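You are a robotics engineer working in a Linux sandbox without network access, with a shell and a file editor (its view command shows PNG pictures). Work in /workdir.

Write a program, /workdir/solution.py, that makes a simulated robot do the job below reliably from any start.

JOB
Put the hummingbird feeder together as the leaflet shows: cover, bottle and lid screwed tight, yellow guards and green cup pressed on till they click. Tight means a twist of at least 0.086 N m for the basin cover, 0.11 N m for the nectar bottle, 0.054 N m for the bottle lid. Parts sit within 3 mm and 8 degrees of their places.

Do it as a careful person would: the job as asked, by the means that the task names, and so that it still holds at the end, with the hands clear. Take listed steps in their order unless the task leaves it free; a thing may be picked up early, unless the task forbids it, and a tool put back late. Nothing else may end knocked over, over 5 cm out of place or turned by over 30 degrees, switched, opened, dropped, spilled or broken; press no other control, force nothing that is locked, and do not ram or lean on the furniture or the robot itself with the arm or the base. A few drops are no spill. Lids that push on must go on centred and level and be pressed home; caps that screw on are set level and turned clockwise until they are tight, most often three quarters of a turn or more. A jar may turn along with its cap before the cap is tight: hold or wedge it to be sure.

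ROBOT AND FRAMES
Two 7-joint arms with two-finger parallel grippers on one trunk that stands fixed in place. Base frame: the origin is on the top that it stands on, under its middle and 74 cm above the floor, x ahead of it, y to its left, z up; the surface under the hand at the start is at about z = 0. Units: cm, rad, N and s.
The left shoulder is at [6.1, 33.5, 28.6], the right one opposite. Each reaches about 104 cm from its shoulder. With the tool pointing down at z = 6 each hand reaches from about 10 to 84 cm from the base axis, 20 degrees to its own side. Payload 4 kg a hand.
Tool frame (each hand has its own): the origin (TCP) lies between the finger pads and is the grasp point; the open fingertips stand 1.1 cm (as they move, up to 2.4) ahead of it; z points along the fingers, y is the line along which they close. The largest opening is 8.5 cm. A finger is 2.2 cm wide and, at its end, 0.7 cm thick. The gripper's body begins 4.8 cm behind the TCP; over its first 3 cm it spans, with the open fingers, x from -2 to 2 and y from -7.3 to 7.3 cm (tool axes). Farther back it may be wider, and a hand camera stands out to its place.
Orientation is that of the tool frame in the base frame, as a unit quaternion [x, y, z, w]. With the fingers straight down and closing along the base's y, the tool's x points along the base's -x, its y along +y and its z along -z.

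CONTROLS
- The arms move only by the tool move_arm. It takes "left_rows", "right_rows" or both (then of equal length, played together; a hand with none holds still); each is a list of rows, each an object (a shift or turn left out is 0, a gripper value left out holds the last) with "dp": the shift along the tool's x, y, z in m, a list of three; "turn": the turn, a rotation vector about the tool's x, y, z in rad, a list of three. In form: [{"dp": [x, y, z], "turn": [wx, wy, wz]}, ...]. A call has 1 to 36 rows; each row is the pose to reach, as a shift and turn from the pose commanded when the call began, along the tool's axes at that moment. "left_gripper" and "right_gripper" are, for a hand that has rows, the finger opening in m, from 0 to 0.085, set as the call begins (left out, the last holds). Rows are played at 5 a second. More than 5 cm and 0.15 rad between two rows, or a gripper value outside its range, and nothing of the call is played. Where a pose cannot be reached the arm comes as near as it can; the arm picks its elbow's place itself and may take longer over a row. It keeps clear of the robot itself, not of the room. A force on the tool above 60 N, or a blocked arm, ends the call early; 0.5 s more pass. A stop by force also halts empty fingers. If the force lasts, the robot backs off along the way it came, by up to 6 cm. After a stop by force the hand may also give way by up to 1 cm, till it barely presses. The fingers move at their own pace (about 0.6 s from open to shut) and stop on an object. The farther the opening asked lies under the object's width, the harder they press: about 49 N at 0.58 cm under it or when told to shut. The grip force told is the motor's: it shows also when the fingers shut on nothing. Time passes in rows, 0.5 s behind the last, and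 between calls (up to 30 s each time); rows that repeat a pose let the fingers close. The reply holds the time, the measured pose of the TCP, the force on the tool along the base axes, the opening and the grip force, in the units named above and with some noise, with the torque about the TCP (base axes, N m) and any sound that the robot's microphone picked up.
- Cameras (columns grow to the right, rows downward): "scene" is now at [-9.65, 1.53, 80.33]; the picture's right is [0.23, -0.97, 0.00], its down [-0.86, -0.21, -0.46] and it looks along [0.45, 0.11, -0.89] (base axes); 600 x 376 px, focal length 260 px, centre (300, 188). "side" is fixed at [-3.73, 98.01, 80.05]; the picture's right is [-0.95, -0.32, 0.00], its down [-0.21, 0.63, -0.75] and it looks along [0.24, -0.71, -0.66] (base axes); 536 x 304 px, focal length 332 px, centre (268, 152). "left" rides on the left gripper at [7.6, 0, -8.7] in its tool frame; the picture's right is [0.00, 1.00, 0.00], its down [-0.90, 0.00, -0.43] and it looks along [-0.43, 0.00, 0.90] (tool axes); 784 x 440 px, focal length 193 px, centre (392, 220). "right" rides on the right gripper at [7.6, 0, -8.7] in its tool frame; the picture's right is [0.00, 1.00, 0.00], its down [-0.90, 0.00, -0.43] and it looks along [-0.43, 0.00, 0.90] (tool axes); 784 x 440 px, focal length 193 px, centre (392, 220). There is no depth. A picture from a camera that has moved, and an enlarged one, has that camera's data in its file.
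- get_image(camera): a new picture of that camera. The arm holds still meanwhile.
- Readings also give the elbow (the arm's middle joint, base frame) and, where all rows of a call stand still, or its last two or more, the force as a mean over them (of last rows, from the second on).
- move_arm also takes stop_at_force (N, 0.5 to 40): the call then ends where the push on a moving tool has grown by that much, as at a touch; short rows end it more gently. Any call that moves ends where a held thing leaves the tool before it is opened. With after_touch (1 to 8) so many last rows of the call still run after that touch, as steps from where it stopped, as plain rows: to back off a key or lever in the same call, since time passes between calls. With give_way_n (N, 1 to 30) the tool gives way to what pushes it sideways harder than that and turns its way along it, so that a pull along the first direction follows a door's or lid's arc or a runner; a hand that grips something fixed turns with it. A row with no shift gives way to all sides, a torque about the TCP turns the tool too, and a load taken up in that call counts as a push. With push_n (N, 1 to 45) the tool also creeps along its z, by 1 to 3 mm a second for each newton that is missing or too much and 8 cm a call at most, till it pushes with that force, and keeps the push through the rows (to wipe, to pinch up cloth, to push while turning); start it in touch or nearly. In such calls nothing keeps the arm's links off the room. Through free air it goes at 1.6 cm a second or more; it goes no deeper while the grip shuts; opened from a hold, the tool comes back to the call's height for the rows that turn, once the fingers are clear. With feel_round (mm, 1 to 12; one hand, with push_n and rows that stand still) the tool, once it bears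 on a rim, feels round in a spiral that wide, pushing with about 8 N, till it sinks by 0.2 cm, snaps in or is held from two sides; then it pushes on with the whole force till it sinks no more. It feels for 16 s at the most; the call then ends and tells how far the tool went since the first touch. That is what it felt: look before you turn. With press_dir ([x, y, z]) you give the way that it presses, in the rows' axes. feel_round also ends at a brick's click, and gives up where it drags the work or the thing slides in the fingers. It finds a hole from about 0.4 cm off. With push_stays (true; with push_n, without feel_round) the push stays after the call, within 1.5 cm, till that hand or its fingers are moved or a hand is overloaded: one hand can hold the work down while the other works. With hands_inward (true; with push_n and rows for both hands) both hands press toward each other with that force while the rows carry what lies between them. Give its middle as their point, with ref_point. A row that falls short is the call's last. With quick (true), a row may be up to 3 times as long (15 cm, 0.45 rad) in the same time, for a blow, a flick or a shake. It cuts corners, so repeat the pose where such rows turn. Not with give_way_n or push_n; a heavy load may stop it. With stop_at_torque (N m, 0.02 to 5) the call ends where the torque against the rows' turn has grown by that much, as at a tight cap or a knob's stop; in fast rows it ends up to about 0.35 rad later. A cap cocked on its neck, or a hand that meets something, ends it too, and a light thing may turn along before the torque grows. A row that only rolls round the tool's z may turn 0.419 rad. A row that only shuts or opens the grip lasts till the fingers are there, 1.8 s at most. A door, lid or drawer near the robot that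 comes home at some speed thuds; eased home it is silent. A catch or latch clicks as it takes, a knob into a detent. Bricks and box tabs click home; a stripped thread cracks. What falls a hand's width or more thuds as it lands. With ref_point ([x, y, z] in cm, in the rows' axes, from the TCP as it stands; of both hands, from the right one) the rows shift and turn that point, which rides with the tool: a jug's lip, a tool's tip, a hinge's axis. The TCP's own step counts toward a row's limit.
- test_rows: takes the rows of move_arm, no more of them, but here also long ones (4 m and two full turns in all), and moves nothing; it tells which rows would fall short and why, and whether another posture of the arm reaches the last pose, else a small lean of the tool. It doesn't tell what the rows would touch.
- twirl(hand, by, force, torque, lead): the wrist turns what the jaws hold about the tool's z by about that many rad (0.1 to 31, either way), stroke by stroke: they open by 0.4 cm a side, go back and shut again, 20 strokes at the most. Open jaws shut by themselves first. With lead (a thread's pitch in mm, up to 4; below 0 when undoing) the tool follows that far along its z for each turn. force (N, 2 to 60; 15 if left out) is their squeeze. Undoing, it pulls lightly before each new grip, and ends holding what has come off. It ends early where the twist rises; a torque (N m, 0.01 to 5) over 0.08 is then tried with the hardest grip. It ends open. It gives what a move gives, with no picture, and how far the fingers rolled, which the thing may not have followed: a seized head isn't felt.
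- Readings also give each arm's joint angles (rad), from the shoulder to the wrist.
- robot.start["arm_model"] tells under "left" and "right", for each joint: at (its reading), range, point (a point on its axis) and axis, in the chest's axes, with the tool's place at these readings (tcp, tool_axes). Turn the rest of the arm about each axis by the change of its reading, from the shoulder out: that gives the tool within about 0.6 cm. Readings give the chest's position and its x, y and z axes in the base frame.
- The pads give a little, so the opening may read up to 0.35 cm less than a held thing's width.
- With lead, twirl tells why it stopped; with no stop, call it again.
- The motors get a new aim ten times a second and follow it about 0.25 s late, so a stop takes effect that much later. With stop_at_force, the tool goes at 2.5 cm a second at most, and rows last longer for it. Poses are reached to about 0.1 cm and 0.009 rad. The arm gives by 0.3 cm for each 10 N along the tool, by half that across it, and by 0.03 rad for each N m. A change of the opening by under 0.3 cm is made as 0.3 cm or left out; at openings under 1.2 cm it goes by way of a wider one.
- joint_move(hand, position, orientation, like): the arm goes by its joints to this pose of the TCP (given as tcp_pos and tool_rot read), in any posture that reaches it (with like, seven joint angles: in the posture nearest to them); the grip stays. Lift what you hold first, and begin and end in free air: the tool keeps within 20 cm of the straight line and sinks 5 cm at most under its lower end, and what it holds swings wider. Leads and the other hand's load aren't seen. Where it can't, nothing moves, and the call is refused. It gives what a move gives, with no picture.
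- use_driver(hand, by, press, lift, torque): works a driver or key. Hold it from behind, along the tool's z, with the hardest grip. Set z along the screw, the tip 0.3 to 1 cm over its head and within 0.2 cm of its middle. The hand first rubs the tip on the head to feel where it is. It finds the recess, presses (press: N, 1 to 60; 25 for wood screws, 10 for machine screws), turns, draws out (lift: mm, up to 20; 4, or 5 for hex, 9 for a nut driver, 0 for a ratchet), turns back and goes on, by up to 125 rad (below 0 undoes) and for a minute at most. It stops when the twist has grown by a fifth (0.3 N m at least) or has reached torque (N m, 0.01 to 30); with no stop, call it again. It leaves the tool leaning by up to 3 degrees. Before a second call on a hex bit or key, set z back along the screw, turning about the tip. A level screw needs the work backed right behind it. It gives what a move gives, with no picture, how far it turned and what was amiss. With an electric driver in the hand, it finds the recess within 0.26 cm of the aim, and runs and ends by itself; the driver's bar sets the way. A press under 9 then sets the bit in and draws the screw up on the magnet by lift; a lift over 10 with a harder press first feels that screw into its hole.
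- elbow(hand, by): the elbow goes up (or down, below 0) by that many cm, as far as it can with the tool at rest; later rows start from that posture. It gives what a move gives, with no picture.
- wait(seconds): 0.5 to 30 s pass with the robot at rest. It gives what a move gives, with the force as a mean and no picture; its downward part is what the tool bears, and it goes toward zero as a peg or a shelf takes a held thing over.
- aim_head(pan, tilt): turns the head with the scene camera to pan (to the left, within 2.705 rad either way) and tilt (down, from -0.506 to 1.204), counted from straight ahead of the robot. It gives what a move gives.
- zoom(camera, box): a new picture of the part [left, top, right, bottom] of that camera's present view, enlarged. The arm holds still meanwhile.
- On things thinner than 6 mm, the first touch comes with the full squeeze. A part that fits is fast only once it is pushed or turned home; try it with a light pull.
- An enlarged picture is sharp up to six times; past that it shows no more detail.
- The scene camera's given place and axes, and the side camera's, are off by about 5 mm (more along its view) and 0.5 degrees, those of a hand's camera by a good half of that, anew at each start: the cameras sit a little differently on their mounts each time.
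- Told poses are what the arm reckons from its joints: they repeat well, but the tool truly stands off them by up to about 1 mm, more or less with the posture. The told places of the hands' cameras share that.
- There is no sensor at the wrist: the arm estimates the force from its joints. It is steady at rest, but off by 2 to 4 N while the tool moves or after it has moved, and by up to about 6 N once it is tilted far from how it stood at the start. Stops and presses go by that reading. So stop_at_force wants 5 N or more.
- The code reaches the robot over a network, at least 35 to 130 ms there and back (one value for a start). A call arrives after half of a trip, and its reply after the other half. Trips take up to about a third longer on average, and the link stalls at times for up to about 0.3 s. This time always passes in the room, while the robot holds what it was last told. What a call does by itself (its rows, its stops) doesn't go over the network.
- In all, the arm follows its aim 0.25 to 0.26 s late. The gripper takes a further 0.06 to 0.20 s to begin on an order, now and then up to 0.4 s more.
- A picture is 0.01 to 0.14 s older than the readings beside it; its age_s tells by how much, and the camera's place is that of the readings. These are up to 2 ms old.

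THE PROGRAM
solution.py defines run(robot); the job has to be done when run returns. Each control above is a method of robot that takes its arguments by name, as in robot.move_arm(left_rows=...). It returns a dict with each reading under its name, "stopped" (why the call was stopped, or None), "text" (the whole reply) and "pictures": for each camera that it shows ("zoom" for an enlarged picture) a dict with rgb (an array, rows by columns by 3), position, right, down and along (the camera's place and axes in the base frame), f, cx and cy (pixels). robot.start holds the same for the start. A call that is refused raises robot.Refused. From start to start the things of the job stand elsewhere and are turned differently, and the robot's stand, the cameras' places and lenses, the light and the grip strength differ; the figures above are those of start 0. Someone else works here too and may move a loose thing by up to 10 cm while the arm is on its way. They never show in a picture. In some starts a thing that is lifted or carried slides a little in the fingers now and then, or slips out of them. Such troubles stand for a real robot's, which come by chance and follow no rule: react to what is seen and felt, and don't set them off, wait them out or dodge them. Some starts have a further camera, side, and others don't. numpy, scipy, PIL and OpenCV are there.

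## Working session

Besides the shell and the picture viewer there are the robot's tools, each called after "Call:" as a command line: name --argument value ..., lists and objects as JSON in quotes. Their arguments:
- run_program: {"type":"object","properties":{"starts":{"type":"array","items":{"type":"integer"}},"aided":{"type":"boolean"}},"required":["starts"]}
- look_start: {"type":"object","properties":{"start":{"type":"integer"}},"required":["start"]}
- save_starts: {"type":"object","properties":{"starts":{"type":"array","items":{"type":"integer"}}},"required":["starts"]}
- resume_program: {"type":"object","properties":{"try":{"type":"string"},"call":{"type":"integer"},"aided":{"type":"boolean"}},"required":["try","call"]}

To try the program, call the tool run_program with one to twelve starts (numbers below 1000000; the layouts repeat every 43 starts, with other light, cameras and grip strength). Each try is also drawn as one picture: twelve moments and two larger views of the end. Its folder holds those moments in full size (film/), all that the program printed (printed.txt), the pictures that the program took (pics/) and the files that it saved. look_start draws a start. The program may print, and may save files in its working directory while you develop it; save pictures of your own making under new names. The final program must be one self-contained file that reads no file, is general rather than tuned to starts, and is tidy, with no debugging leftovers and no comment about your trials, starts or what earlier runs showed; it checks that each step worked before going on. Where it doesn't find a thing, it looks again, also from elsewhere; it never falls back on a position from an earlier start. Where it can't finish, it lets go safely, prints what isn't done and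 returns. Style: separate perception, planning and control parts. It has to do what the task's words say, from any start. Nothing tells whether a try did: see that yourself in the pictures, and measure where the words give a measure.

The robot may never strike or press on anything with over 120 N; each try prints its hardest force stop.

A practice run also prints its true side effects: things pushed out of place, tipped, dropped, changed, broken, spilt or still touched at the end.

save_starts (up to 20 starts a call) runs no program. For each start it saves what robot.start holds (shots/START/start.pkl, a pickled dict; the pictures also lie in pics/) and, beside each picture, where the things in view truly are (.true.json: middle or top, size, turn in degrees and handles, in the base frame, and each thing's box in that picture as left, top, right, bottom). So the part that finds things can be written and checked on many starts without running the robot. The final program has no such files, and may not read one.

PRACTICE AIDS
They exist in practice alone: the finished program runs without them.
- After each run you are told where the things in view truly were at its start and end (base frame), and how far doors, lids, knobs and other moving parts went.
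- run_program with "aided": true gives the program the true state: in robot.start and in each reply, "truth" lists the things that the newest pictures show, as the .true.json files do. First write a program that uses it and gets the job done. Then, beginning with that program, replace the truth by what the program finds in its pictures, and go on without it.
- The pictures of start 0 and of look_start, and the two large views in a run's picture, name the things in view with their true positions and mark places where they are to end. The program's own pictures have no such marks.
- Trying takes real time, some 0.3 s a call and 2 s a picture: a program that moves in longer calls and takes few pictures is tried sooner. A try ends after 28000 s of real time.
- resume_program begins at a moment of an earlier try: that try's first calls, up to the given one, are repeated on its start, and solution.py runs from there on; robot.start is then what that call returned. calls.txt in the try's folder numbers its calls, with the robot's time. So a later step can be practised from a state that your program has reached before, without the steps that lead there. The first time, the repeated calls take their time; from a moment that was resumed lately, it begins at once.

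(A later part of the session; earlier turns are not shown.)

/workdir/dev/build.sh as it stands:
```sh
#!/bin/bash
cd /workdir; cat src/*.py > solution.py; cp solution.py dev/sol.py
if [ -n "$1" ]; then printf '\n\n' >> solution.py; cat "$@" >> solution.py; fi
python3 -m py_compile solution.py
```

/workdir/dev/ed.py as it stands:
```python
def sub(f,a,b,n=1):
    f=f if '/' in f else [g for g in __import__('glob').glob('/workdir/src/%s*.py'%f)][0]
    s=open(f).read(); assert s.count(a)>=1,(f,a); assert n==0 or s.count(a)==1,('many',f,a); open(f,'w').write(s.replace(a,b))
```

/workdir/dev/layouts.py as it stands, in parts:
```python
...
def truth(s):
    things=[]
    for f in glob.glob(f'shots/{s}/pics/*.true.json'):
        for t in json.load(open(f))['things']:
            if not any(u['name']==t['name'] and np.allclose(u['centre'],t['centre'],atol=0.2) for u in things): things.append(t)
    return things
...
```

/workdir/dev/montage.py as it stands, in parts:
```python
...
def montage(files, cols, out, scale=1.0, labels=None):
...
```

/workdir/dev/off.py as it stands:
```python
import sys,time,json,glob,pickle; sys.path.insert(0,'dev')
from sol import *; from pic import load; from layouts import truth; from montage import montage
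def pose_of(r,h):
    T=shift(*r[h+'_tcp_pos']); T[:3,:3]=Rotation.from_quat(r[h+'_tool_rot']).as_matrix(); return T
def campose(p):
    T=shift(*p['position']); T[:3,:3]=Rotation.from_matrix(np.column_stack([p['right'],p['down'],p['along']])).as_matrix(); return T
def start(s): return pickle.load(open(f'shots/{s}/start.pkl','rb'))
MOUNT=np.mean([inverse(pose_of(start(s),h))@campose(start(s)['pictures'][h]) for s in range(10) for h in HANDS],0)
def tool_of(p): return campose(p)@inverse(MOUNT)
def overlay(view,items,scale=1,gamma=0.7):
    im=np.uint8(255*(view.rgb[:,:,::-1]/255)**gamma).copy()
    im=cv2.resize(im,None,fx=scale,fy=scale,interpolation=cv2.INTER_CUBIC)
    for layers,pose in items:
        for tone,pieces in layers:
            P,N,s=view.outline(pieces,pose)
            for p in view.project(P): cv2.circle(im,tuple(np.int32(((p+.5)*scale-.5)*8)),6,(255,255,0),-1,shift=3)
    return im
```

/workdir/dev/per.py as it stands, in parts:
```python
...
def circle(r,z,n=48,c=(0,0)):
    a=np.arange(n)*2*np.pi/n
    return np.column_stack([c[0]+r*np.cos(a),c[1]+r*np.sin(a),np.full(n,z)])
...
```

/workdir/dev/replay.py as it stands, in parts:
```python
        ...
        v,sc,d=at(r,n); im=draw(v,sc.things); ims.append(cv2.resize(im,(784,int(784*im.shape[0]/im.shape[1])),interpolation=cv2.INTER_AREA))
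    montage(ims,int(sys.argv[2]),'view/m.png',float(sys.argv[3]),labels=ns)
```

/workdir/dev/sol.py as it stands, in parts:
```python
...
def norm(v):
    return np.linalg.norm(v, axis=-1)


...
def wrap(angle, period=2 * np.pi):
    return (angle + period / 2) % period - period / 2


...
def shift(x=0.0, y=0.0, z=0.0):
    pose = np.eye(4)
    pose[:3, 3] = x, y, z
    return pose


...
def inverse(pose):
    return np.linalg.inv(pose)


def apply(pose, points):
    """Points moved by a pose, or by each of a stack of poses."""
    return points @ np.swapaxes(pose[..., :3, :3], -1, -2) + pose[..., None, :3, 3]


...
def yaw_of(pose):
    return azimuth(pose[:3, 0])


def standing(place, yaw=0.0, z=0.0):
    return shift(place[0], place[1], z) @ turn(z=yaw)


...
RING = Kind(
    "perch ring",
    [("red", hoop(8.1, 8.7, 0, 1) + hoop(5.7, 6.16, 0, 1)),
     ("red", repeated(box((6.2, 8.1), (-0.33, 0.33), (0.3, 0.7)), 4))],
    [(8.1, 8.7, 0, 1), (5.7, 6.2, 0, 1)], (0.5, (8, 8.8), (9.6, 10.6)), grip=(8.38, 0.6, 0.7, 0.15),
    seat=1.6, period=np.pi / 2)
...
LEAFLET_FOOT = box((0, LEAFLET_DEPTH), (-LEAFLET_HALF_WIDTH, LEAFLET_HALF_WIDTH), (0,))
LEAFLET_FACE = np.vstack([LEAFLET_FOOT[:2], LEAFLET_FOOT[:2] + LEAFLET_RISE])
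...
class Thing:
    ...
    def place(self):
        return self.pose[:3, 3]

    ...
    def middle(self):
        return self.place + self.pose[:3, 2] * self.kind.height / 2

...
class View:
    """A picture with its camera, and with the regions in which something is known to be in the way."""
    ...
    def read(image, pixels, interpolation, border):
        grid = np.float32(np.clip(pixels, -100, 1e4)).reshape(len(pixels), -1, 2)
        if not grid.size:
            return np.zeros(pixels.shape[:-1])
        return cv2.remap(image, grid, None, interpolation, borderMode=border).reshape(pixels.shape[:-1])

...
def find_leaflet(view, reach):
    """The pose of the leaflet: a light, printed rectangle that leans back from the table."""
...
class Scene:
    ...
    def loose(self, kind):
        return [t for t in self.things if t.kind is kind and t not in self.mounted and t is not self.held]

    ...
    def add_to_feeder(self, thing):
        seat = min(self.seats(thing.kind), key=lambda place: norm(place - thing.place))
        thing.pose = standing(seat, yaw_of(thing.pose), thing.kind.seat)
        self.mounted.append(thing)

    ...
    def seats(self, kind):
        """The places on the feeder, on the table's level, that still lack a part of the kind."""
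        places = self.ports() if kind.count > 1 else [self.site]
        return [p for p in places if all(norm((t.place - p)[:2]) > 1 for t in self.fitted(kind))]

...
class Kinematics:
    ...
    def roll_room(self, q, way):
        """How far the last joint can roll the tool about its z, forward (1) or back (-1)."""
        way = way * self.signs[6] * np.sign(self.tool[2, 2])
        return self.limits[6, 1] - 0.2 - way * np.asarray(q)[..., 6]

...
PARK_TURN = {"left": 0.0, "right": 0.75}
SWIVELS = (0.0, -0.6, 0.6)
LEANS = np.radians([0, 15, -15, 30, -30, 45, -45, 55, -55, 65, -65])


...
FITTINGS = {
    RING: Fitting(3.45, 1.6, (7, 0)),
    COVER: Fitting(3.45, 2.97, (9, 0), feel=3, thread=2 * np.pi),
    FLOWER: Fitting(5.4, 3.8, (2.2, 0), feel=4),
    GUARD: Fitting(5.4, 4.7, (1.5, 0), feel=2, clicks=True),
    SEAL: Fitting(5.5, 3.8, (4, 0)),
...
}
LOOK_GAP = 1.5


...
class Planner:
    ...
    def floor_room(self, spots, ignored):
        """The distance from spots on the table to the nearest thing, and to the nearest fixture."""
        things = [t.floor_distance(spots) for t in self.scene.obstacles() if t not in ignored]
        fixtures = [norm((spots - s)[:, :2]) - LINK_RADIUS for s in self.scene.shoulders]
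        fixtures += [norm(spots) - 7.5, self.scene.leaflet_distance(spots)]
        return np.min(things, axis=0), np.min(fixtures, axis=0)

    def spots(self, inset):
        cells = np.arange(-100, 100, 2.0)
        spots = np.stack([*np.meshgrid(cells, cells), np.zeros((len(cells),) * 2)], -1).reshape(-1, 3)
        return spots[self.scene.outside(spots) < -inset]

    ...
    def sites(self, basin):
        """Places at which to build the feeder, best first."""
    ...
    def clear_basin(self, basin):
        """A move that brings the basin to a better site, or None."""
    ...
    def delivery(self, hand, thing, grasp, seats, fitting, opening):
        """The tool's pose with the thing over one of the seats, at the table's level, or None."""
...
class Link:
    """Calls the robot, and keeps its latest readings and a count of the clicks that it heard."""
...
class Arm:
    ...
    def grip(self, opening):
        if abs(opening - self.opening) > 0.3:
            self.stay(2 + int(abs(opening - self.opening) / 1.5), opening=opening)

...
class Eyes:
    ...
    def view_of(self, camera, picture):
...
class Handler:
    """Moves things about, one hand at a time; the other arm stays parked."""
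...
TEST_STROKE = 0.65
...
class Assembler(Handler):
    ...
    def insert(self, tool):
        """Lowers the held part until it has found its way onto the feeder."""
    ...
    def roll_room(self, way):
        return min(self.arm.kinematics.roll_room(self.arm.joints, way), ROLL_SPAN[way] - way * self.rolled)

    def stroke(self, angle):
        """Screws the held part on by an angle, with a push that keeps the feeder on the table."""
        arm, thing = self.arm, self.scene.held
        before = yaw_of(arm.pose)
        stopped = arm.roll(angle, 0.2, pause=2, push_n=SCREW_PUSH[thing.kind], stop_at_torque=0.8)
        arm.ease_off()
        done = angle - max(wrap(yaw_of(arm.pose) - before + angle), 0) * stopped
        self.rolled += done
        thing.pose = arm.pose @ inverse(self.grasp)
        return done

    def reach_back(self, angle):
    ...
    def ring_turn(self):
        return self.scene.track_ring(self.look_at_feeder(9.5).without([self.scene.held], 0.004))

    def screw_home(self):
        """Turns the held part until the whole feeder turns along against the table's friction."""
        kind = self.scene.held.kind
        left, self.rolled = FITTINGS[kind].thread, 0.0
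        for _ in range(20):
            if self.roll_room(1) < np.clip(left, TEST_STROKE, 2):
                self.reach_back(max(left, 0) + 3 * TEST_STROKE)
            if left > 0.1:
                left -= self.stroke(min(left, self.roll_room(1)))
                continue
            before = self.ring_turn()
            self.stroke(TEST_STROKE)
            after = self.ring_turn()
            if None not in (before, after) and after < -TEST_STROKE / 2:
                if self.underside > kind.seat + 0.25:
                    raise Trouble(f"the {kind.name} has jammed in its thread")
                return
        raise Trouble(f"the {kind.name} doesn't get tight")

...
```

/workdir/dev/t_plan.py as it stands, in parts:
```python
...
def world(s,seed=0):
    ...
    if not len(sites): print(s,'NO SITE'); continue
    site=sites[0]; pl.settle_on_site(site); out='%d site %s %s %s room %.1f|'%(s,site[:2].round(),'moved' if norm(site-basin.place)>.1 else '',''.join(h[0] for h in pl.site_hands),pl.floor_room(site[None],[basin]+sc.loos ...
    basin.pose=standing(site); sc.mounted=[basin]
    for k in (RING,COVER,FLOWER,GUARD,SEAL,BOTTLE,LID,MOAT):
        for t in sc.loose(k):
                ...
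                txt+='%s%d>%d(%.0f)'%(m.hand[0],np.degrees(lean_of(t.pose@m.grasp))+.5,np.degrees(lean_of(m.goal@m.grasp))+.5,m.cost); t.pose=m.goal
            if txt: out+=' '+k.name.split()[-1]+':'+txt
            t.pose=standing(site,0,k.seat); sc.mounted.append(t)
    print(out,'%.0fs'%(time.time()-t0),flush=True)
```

```bash
cd /workdir && cat > /tmp/e.py <<'E'
import sys; sys.path.insert(0,'dev')
from ed import sub
sub('60','''        """Screws the held part on by an angle, with a push that keeps the feeder on the table."""
        arm, thing = self.arm, self.scene.held
        before = yaw_of(arm.pose)
''','''        """Screws the held part on by an angle, with a push that keeps the feeder on the table.
        Tells whether the twist stopped it."""
        arm, thing = self.arm, self.scene.held
''')
sub('60','''        done = angle - max(wrap(yaw_of(arm.pose) - before + angle), 0) * stopped
        self.rolled += done
        thing.pose = arm.pose @ inverse(self.grasp)
        return done
''','''        self.rolled += angle
        thing.pose = arm.pose @ inverse(self.grasp)
        return stopped
''')
sub('60','''                left -= self.stroke(min(left, self.roll_room(1)))
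                continue
            before = self.ring_turn()
            self.stroke(TEST_STROKE)
            after = self.ring_turn()
            if None not in (before, after) and after < -TEST_STROKE / 2:
''','''                angle = min(left, self.roll_room(1))
                left = 0.0 if self.stroke(angle) else left - angle
                continue
            before, stopped, after = self.ring_turn(), self.stroke(TEST_STROKE), self.ring_turn()
            if stopped or None not in (before, after) and after < -TEST_STROKE / 2:
''')
sub('45','''LOOK_GAP = 1.5
''','')
sub('45','''SWIVELS = (0.0, -0.6, 0.6)
''','''SWIVELS = (0.0, -0.6, 0.6)
LOOK_GAP = 1.5
''')
s=open('dev/t_plan.py').read()
a=s.index("    site=sites[0]"); b=s.index("    for k in (RING")
s=s[:a]+'''    m=pl.clear_basin(basin); was=basin.place.copy()
    if m: basin.pose=m.goal
    site=basin.place*(1,1,0); sc.mounted=[basin]
    out='%d site %s %s %s room %.1f|'%(s,site[:2].round(),'moved' if m else 'STUCK' if norm(sites[0]-was)>1 else '',''.join(h[0] for h in pl.site_hands),pl.floor_room(site[None],[basin]+sc.loose(RING))[0][0])
'''+s[b:]
s=s.replace('''            if txt: out+=''','''            if m is not None and m.goal is None:
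                tool=pl.delivery(m.hand,t,m.grasp,sc.seats(k),FITTINGS[k],k.grip[2]) if setattr(sc,'held',t) is None else None
                sc.held=None
                if tool is None: txt+='NODELIVERY'
                else: t.pose=tool@inverse(m.grasp)
            if txt: out+=''').replace("t.pose=standing(site,0,k.seat); sc.mounted.append(t)","sc.add_to_feeder(t)")
open('dev/t_plan.py','w').write(s)
E
python3 /tmp/e.py && dev/build.sh && (timeout 550 python3 dev/t_plan.py $(seq 0 21) > /tmp/p1.txt 2>&1 & timeout 550 python3 dev/t_plan.py $(seq 22 42) > /tmp/p2.txt 2>&1; wait); cat /tmp/p1.txt /tmp/p2.txt | cut -c1-230
```

```text
0 site [34. 22.] moved lr room 13.5| bottle:r15>75(5) moat:l15>66(4) 2s
1 site [20.  6.] moved lr room 9.4| bottle:l30>60(4) moat:l30>51(4) 3s
2 site [32. 18.] moved lr room 10.0| bottle:r30>60(4) moat:r45>36(3) 3s
3 site [52.  1.]  lr room 10.2| cover:r45>45(4) bottle:r45>45(4) moat:r30>51(4) 4s
4 site [50. -2.] moved lr room 12.9| cover:r30>30(4) bottle:l15>75(3) lid:l15>15(3) moat:r15>66(5) 5s
5 site [34. 21.]  lr room 13.6| guard:r30>30(4) bottle:r15>75(5) moat:FAIL[ 7. -9.] 3s
6 site [19. 18.]  r room 14.7| cover:l15>15(4) flower:l0>0(1) bottle:l15>75(4) moat:r30>51(5) 3s
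7 site [54.  6.] moved lr room 13.4| bottle:l0>0(1)l45>45(4) moat:r45>36(3) 5s
8 site [36. 28.] moved l room 10.8| flower:r15>15(3) flower:r0>0(2) guard:c4 bottle:r15>75(3) moat:l45>36(4) 4s
9 site [36. 10.]  lr room 10.8| bottle:r15>75(7) moat:l30>51(3) 3s
10 site [56.  4.] moved lr room 11.5| cover:l45>45(5) flower:l15>15(2) bottle:l45>45(4) moat:l30>51(3) 4s
11 site [54.  8.]  lr room 15.6| cover:r45>45(5) bottle:r30>60(3) moat:r45>36(3) 3s
12 site [28. 26.] moved r room 10.2| cover:l0>0(2) flower:r30>30(3) flower:l0>0(1) guard:r15>15(2) guard:l0>0(1) bottle:l15>15(3)l15>75(5) moat:l15>66(6) 7s
13 site [ 28. -22.] moved l room 11.3| flower:r0>0(1) bottle:l15>75(3) moat:r15>66(6) 3s
14 site [48. -8.] moved lr room 12.1| bottle:l0>0(1)l45>45(4) moat:l45>36(3) 4s
15 site [19. 19.]  r room 12.1| cover:l0>0(3) flower:c4 guard:l0>0(1) bottle:r45>45(13) moat:l15>66(5) 3s
16 site [54. 14.] moved l room 12.1| flower:r30>30(2) flower:r0>0(1) bottle:l15>75(3) moat:l30>51(4) 3s
17 site [45.  3.]  lr room 11.0| cover:l45>45(3) flower:l15>15(3) bottle:l15>75(5) moat:l30>51(3) 4s
18 site [32. 16.] moved lr room 12.3| bottle:r45>45(4) moat:l45>36(3) 3s
19 site [51. -3.]  lr room 10.1| cover:l55>55(5) flower:r15>15(2) bottle:r45>45(4) moat:r30>51(3) 4s
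20 site [18. 14.]  r room 10.9| cover:l15>15(4) flower:l0>0(1) bottle:r45>45(4) lid:l0>0(1) moat:r45>36(3) 4s
21 site [36. -6.] moved lr room 9.5| flower:r30>30(3) flower:r15>15(1) bottle:l15>75(5) moat:l30>51(4) 5s
22 site [68. 15.] STUCK l room 21.5| ring:NODELIVERY cover:r45>45(4)NODELIVERY flower:NODELIVERY flower:NODELIVERY flower:NODELIVERY guard:NODELIVERY guard:NODELIVERY guard:r0>0(0)NODELIVERY ring:NODELIVERY bottle:l45>45(4)NODELIV
23 site [55.  5.]  lr room 16.0| cover:r55>55(6) bottle:l45>45(4) moat:l30>51(3) 4s
24 site [ 32. -16.] moved lr room 11.0| guard:FAIL[13. -2.] bottle:l0>0(1)l45>45(4) moat:r45>36(3) 6s
25 site [ 30. -12.] moved lr room 11.6| flower:r30>30(3) bottle:r15>75(3) moat:l30>51(3) 4s
26 site [ 32. -24.] moved l room 12.6| cover:l55>55(4) bottle:r30>60(4) moat:l45>36(3) 3s
27 site [54.  0.]  lr room 12.2| cover:l45>45(4) bottle:l30>60(4) moat:r30>51(5) 4s
28 site [13. 16.]  r room 11.1| cover:l0>0(4) bottle:l15>75(5) lid:l0>0(1) moat:r0>0(3)l45>36(3) 6s
29 site [36. 10.] moved lr room 12.1| bottle:r15>75(4) moat:l55>26(3) 3s
30 site [ 32. -18.] moved lr room 9.9| flower:r15>15(3) bottle:r45>45(4) moat:l0>0(1)r30>51(4) 6s
31 site [50.  6.]  lr room 12.7| cover:r45>45(6) bottle:r15>75(6) moat:l15>15(2)l30>51(5) 6s
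32 site [26. -6.] moved lr room 10.1| guard:r30>30(3) bottle:l45>45(4) moat:l45>36(3) 4s
33 site [ 34. -10.] moved lr room 10.7| bottle:l30>60(4) moat:l15>66(5) 3s
34 site [41. 51.]  l room 19.9| flower:c4 guard:r65>65(8) bottle:r45>45(4) moat:l30>51(3) 3s
35 site [24. 16.] moved r room 10.8| cover:l0>0(4) flower:c4 guard:r30>30(2) bottle:r45>45(4) moat:l45>36(3) 4s
36 site [20.  2.] moved lr room 10.6| bottle:r45>45(4) moat:l30>51(3) 3s
37 site [52. 12.]  l room 13.7| cover:l55>55(7) flower:r45>45(5) bottle:l15>75(3) moat:l45>36(3) 3s
38 site [44. 11.]  lr room 11.4| cover:r30>30(2) flower:l30>30(2) flower:c5 guard:l45>45(5) bottle:r15>75(7) moat:l45>36(3) 5s
39 site [33. 18.]  lr room 10.2| flower:l30>30(2) bottle:l15>75(3) moat:r15>66(6) 3s
40 site [ 26. -10.] moved lr room 10.0| cover:r45>45(3) bottle:l45>45(4) moat:r30>51(3) 3s
41 site [42. 22.] moved l room 12.3| cover:FAIL[91. -5.] flower:FAIL[61.  6.] bottle:l45>45(4) lid:FAIL[53. 12.] moat:l15>66(4) 3s
42 site [50.  3.]  lr room 10.5| cover:l45>45(4) flower:l30>30(2) bottle:l45>45(4) moat:r45>36(3) 4s
```

```bash
cd /workdir && cat > /tmp/a.py <<'E'
import sys; sys.path.insert(0,'dev')
from t_plan import *
ims=[]
for s in (5,22,24,41):
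    sc,pl,arms=world(s); S=5
    im=np.full((640,700,3),90,np.uint8); P=lambda p:(int(350-p[1]*S),int(560-p[0]*S))
    sp=pl.spots(0)
    for p in sp: cv2.circle(im,P(p),1,(130,130,130),-1)
    for t in sc.things:
        pts=apply(t.pose,t.kind.surface); h=cv2.convexHull(np.array([P(p) for p in pts])); cv2.polylines(im,[h],True,(0,255,255),1); cv2.putText(im,t.kind.name.split()[-1][:4],P(t.middle),0,0.4,(255,255,255),1)
    cv2.polylines(im,[cv2.convexHull(np.array([P(p) for p in apply(sc.leaflet,LEAFLET_FOOT)]))],True,(255,255,255),1)
    cv2.line(im,*[P(p) for p in apply(sc.leaflet,LEAFLET_FOOT[:2])],(0,0,255),2)
    for p in [*sc.shoulders,np.zeros(3)]: cv2.circle(im,P(p),25,(200,200,200),1)
    ims.append(im)
    print(s,[(t.kind.name.split()[-1],t.middle[:2].round().tolist()) for t in sc.things])
montage(ims,2,'view/m.png',1.0,labels=[5,22,24,41])
E
python3 /tmp/a.py
```

```text
5 [('basin', [34.0, 21.0]), ('ring', [36.0, 45.0]), ('flower', [28.0, -0.0]), ('flower', [19.0, -24.0]), ('flower', [31.0, 6.0]), ('flower', [19.0, -0.0]), ('ring', [40.0, 2.0]), ('cover', [33.0, 67.0]), ('guard', [14.0, 30.0]), ('guard', [13.0, -3.0]), ('guard', [24.0, 7.0]), ('guard', [38.0, -28.0]), ('bottle', [47.0, -14.0]), ('lid', [17.0, 18.0]), ('moat', [7.0, -9.0]), ('block', [40.0, 2.0])]
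22 [('basin', [68.0, 15.0]), ('ring', [70.0, -6.0]), ('flower', [42.0, 14.0]), ('flower', [17.0, 4.0]), ('flower', [16.0, -20.0]), ('flower', [42.0, -26.0]), ('ring', [32.0, -5.0]), ('cover', [94.0, 1.0]), ('guard', [34.0, -15.0]), ('guard', [49.0, -12.0]), ('guard', [34.0, -23.0]), ('guard', [27.0, 22.0]), ('bottle', [26.0, -22.0]), ('lid', [48.0, 1.0]), ('moat', [12.0, -11.0]), ('block', [32.0, -5.0])]
24 [('basin', [36.0, 7.0]), ('ring', [51.0, 22.0]), ('flower', [28.0, 13.0]), ('flower', [33.0, 23.0]), ('flower', [25.0, 4.0]), ('flower', [8.0, -18.0]), ('ring', [41.0, -4.0]), ('cover', [43.0, 48.0]), ('guard', [28.0, 21.0]), ('guard', [13.0, -2.0]), ('guard', [2.0, 14.0]), ('guard', [22.0, 16.0]), ('bottle', [15.0, -10.0]), ('lid', [-4.0, -17.0]), ('moat', [11.0, 13.0]), ('block', [41.0, -4.0])]
41 [('basin', [60.0, -8.0]), ('ring', [70.0, 21.0]), ('flower', [30.0, 16.0]), ('flower', [61.0, 6.0]), ('flower', [31.0, -4.0]), ('flower', [32.0, 8.0]), ('ring', [40.0, -16.0]), ('cover', [91.0, -5.0]), ('guard', [38.0, -25.0]), ('guard', [37.0, -5.0]), ('guard', [40.0, -3.0]), ('guard', [18.0, -1.0]), ('bottle', [18.0, -10.0]), ('lid', [53.0, 12.0]), ('moat', [6.0, -10.0]), ('block', [40.0, -16.0])]
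```

View /workdir/view/m.png

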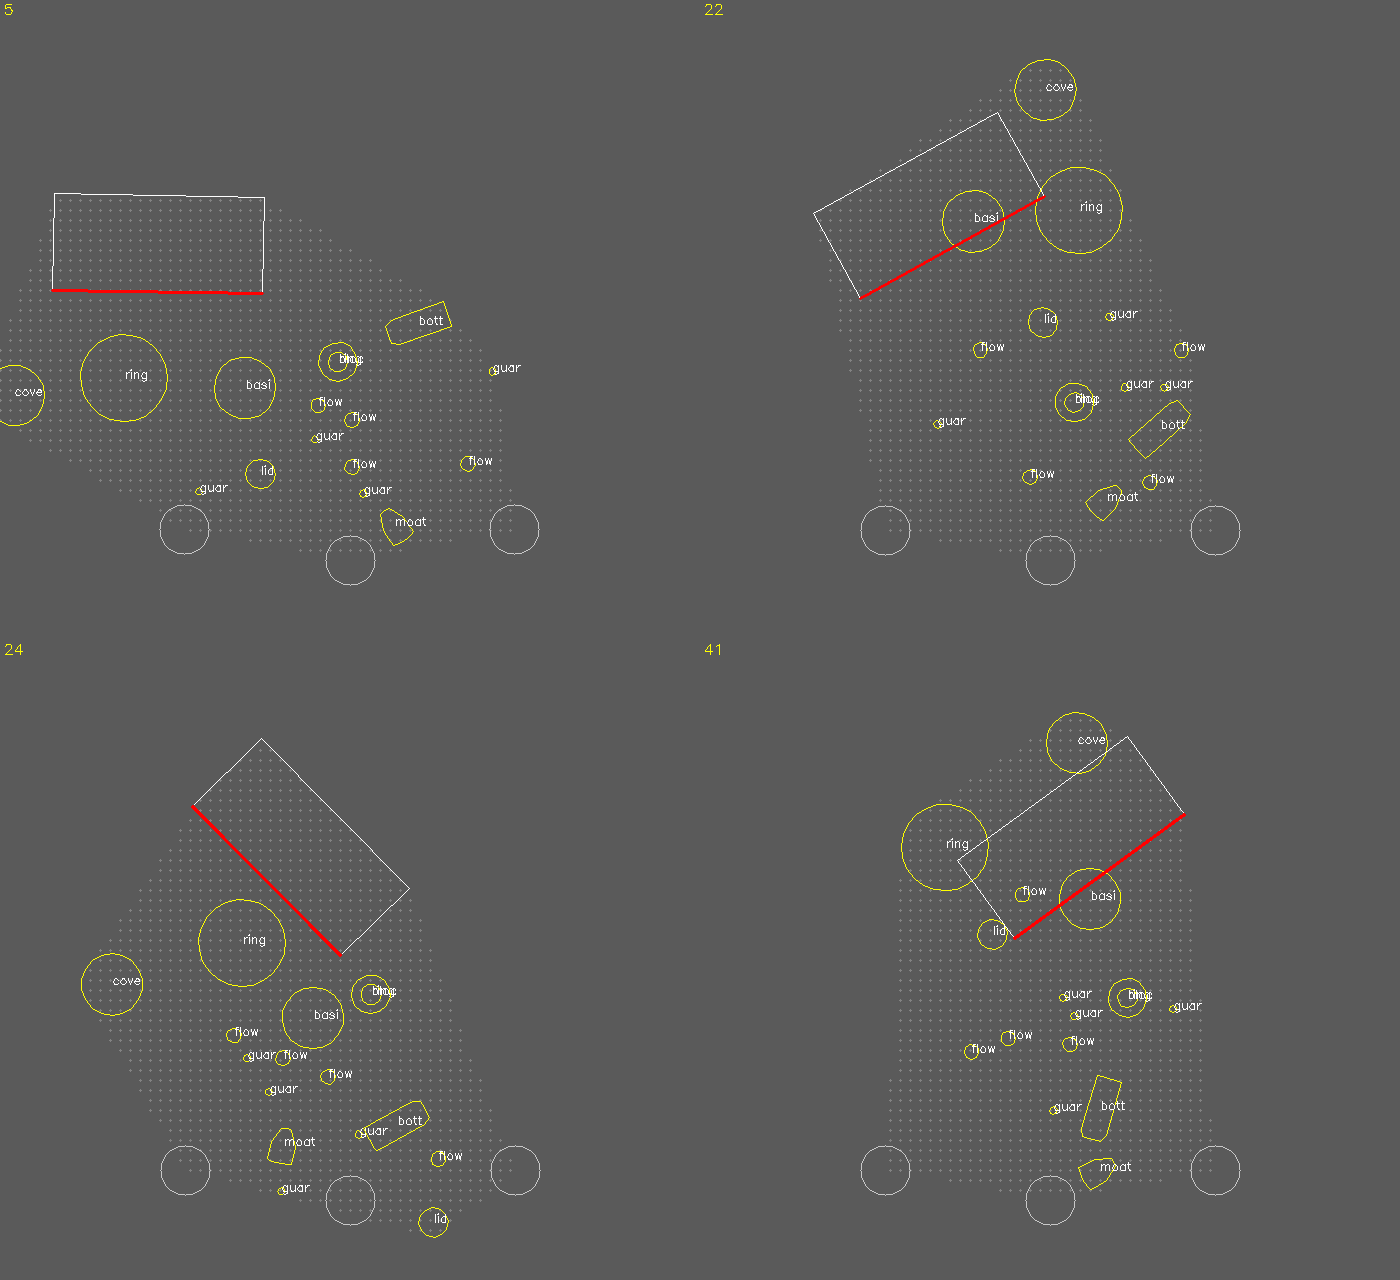

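```bash
cd /workdir && cat > /tmp/a.py <<'E'
import sys; sys.path.insert(0,'dev')
from t_plan import *
ims=[]
for s in (22,41,37,3):
    st=start(s); print(s,list(st['pictures']),[ (t['centre'],t['yaw']) for t in truth(s) if t['name']=='leaflet'])
    for c in ('scene','left'):
        v=View(st['pictures'][c]); L=find_leaflet(v,112)
        im=overlay(v,[([("white",[LEAFLET_FACE])],L)] if L is not None else [],1.0)
        ims.append(cv2.resize(im,(700,420))); print(c,None if L is None else L[:2,3])
montage(ims,2,'view/m.png',1.0)
E
python3 /tmp/a.py; cat dev/t_leaf.py
```

```text
22 ['scene', 'right', 'left', 'side'] []
scene [ 57.58137594 -33.92014299]
left [ 68.68628394 -21.8744485 ]
41 ['scene', 'right', 'left', 'side'] []
scene [23.87918125 18.34863329]
left [63.06296599 19.09560628]
37 ['scene', 'right', 'left', 'side'] []
scene [ 73.98644551 -29.23765976]
left [50.29095605 14.85290413]
3 ['scene', 'right', 'left', 'side'] [([73.5, -32.1, 13.3], 179.0)]
scene [75.34913209  0.96699227]
left [ 53.12571575 -21.04872532]
import sys; sys.path.insert(0,'dev')
from off import *
ims=[]
for s in range(43):
    v=View(start(s)['pictures']['scene']); t0=time.time(); p=find_leaflet(v,95); dt=time.time()-t0
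    t=[t for t in truth(s) if t['name']=='leaflet']
    if p is None: print(s,'none',end='; '); ims.append(overlay(v,[],.5)); continue
    if t:
        t=t[0]; T=standing(t['centre'],np.radians(t['yaw']+90)); e=inverse(T)@p
        print(s,e[:2,3].round(1),round(np.degrees(yaw_of(e))),end='; ')
    ims.append(overlay(v,[([('',[LEAFLET_FACE])],p)],.5))
print(dt); montage(ims,6,'view/m.png')
```

View /workdir/view/m.png

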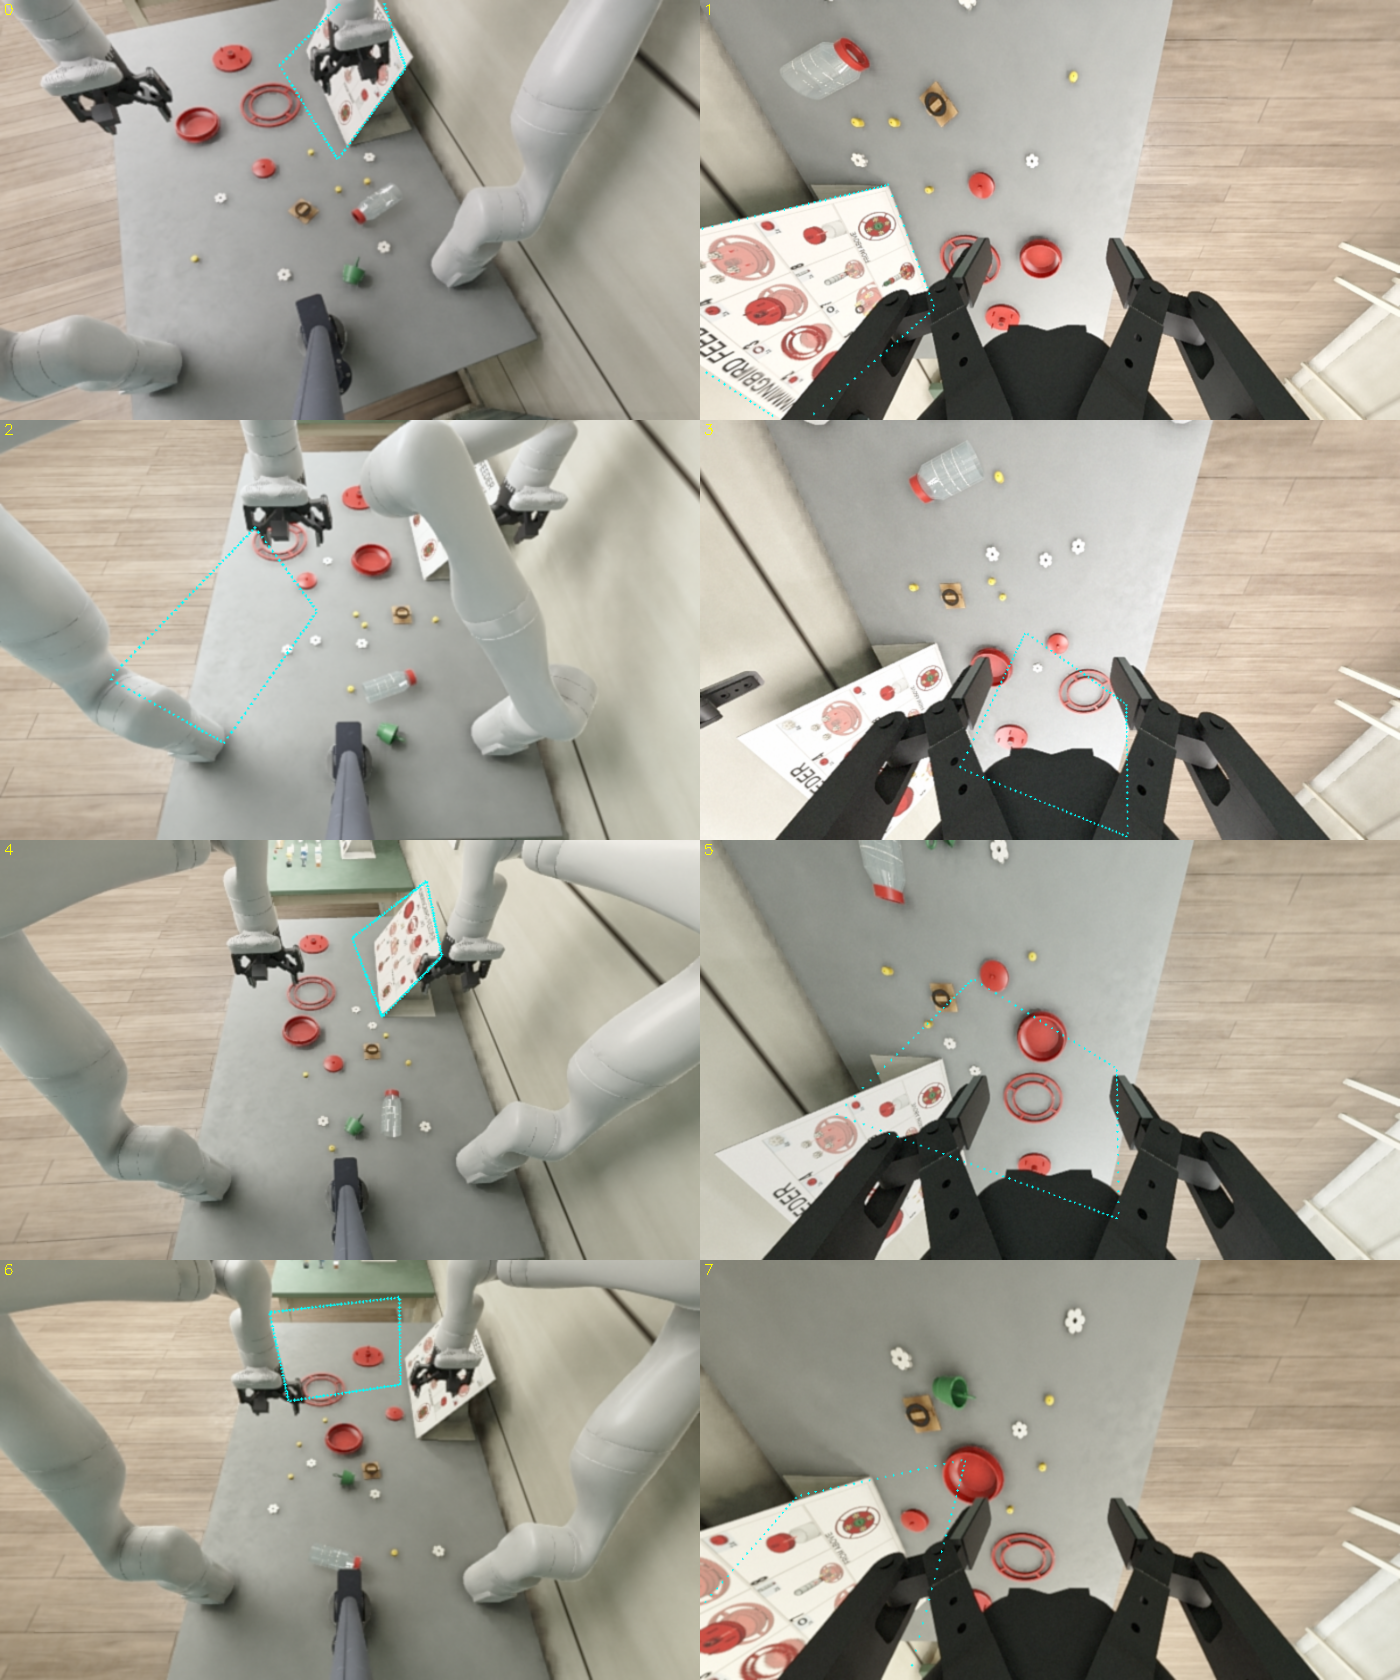

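```bash
cd /workdir && cat > dev/t_leaf.py <<'E'
import sys; sys.path.insert(0,'dev')
from off import *
import sol
from types import SimpleNamespace as NS
def handler(s):
    link=Link(NS(start=start(s))); return Handler(link)
if __name__=='__main__':
  ims=[]; fo=sol.fit_outline; last={}
  def spy(*a): last['f']=fo(*a); return last['f']
  sol.fit_outline=spy
  for s in range(int(sys.argv[1]),int(sys.argv[2])):
    H=handler(s); out='%d'%s
    t=[t for t in truth(s) if t['name']=='leaflet']
    for c in ('scene','side'):
        if c not in H.link.readings['pictures']: continue
        v=H.eyes.view_of(c,H.link.readings['pictures'][c]); last.clear(); p=find_leaflet(v,112)
        if 'f' not in last: out+=' | none'; continue
        f=last['f']; out+=' | %s seen %.2f sup %.2f'%('--' if p is None else 'OK',f.seen[0],f.support[0]); p=f.pose
        if t:
            T=standing(t[0]['centre'],np.radians(t[0]['yaw']+90))@shift(x=-9.65); e=inverse(T)@p
            out+=' err %.1f %d'%(norm(e[:2,3]),round(np.degrees(yaw_of(e))))
        else: out+=' at %s %d'%(p[:2,3].round(),round(np.degrees(yaw_of(p))))
    print(out,flush=True)
E
(python3 dev/t_leaf.py 0 22 > /tmp/p1.txt 2>&1 & python3 dev/t_leaf.py 22 43 > /tmp/p2.txt 2>&1; wait); cat /tmp/p1.txt /tmp/p2.txt
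```

```text
0 | OK seen 0.71 sup 0.80 err 1.4 0 | OK seen 0.97 sup 0.70 err 1.4 -1
1 | OK seen 0.77 sup 0.67 err 38.9 98 | OK seen 0.86 sup 0.76 err 0.5 1
2 | OK seen 0.77 sup 0.89 err 0.5 0 | OK seen 0.69 sup 0.91 err 1.0 0
3 | OK seen 0.64 sup 0.44 err 19.9 131 | OK seen 1.00 sup 0.78 err 0.4 1
4 | OK seen 0.32 sup 0.92 err 0.8 0 | OK seen 1.00 sup 0.75 err 0.2 1
5 | OK seen 0.72 sup 0.81 at [54. 39.] -1 | OK seen 0.76 sup 0.40 at [58. 38.] -18
6 | OK seen 0.72 sup 0.78 at [51. 34.] -2 | OK seen 1.00 sup 0.64 at [53. 33.] -3
7 | OK seen 0.49 sup 0.81 err 1.0 0 | OK seen 0.87 sup 0.69 err 0.4 0
8 | none | OK seen 0.92 sup 0.71 at [70. 29.] -52
9 | OK seen 0.55 sup 0.17 err 37.8 18 | OK seen 1.00 sup 0.60 err 2.1 0
10 | OK seen 0.42 sup 0.98 at [ 74. -19.] -87 | OK seen 0.71 sup 0.43 at [64. -5.] -89
11 | none | OK seen 0.63 sup 0.89 err 0.3 0
12 | none | OK seen 0.80 sup 0.72 err 0.5 0
13 | OK seen 0.61 sup 0.78 err 1.5 1 | OK seen 0.66 sup 0.72 err 13.4 141
14 | OK seen 0.87 sup 0.64 err 1.5 0 | OK seen 1.00 sup 0.67 err 1.2 1
15 | none | OK seen 1.00 sup 0.65 err 1.7 -1
16 | OK seen 0.47 sup 0.89 err 0.6 -1 | OK seen 0.70 sup 0.88 err 0.4 0
17 | OK seen 0.98 sup 0.44 err 18.0 135 | OK seen 1.00 sup 0.70 err 1.2 0
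18 | OK seen 0.49 sup 0.79 err 1.2 0 | OK seen 0.92 sup 0.53 err 0.5 0
19 | OK seen 0.59 sup 0.93 at [ 64. -23.] -90 | OK seen 1.00 sup 0.98 at [ 66. -23.] -90
20 | OK seen 0.71 sup 0.87 err 0.3 0 | OK seen 0.75 sup 0.91 err 1.1 0
21 | OK seen 0.81 sup 0.91 err 2.1 1 | OK seen 0.77 sup 0.48 err 3.9 -14
22 | OK seen 0.68 sup 0.36 at [64. 11.] -1 | OK seen 1.00 sup 0.63 at [ 69. -23.] -93
23 | OK seen 0.57 sup 0.64 err 15.4 134 | OK seen 1.00 sup 0.74 err 0.4 0
24 | OK seen 0.90 sup 0.75 at [64. 17.] -45 | OK seen 0.71 sup 0.36 at [16. 29.] 37
25 | OK seen 0.68 sup 0.62 err 48.1 97 | OK seen 1.00 sup 0.71 err 1.1 0
26 | OK seen 0.63 sup 0.93 err 0.4 0 | OK seen 0.97 sup 0.75 err 0.6 0
27 | OK seen 0.73 sup 0.20 at [25. -9.] -49 | OK seen 1.00 sup 0.64 at [ 79. -18.] -93
28 | OK seen 0.65 sup 0.96 err 0.5 1 | OK seen 0.81 sup 0.90 err 0.8 0
29 | OK seen 0.46 sup 1.00 err 0.9 0 | none
30 | OK seen 0.81 sup 0.84 err 0.8 0 | OK seen 0.75 sup 0.89 err 1.1 0
31 | OK seen 0.69 sup 0.87 err 1.0 0 | OK seen 0.94 sup 0.72 err 0.9 0
32 | OK seen 0.78 sup 0.89 err 1.8 1 | OK seen 0.74 sup 0.86 err 0.5 0
33 | OK seen 0.97 sup 0.31 at [55. 32.] 106 | OK seen 1.00 sup 0.54 at [56. 40.] 0
34 | OK seen 0.53 sup 0.46 at [56. 21.] -52 | OK seen 1.00 sup 0.65 at [64. 19.] -45
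35 | OK seen 0.41 sup 0.90 err 0.8 0 | OK seen 0.53 sup 0.94 err 0.5 1
36 | OK seen 0.76 sup 0.94 err 1.2 -2 | OK seen 0.79 sup 0.87 err 0.6 0
37 | OK seen 1.00 sup 0.33 at [ 55. -14.] 57 | OK seen 1.00 sup 0.73 at [ 80. -16.] -93
38 | none | OK seen 1.00 sup 0.73 err 0.8 0
39 | OK seen 0.81 sup 0.77 at [52. 49.] -9 | OK seen 0.80 sup 0.81 at [50. 48.] -9
40 | OK seen 0.64 sup 0.92 at [ 78. -19.] -89 | OK seen 1.00 sup 0.72 at [ 78. -20.] -89
41 | none | OK seen 0.56 sup 1.00 at [ 74. -23.] -87
42 | OK seen 1.00 sup 0.13 err 51.8 39 | OK seen 1.00 sup 0.72 err 3.2 -1
```

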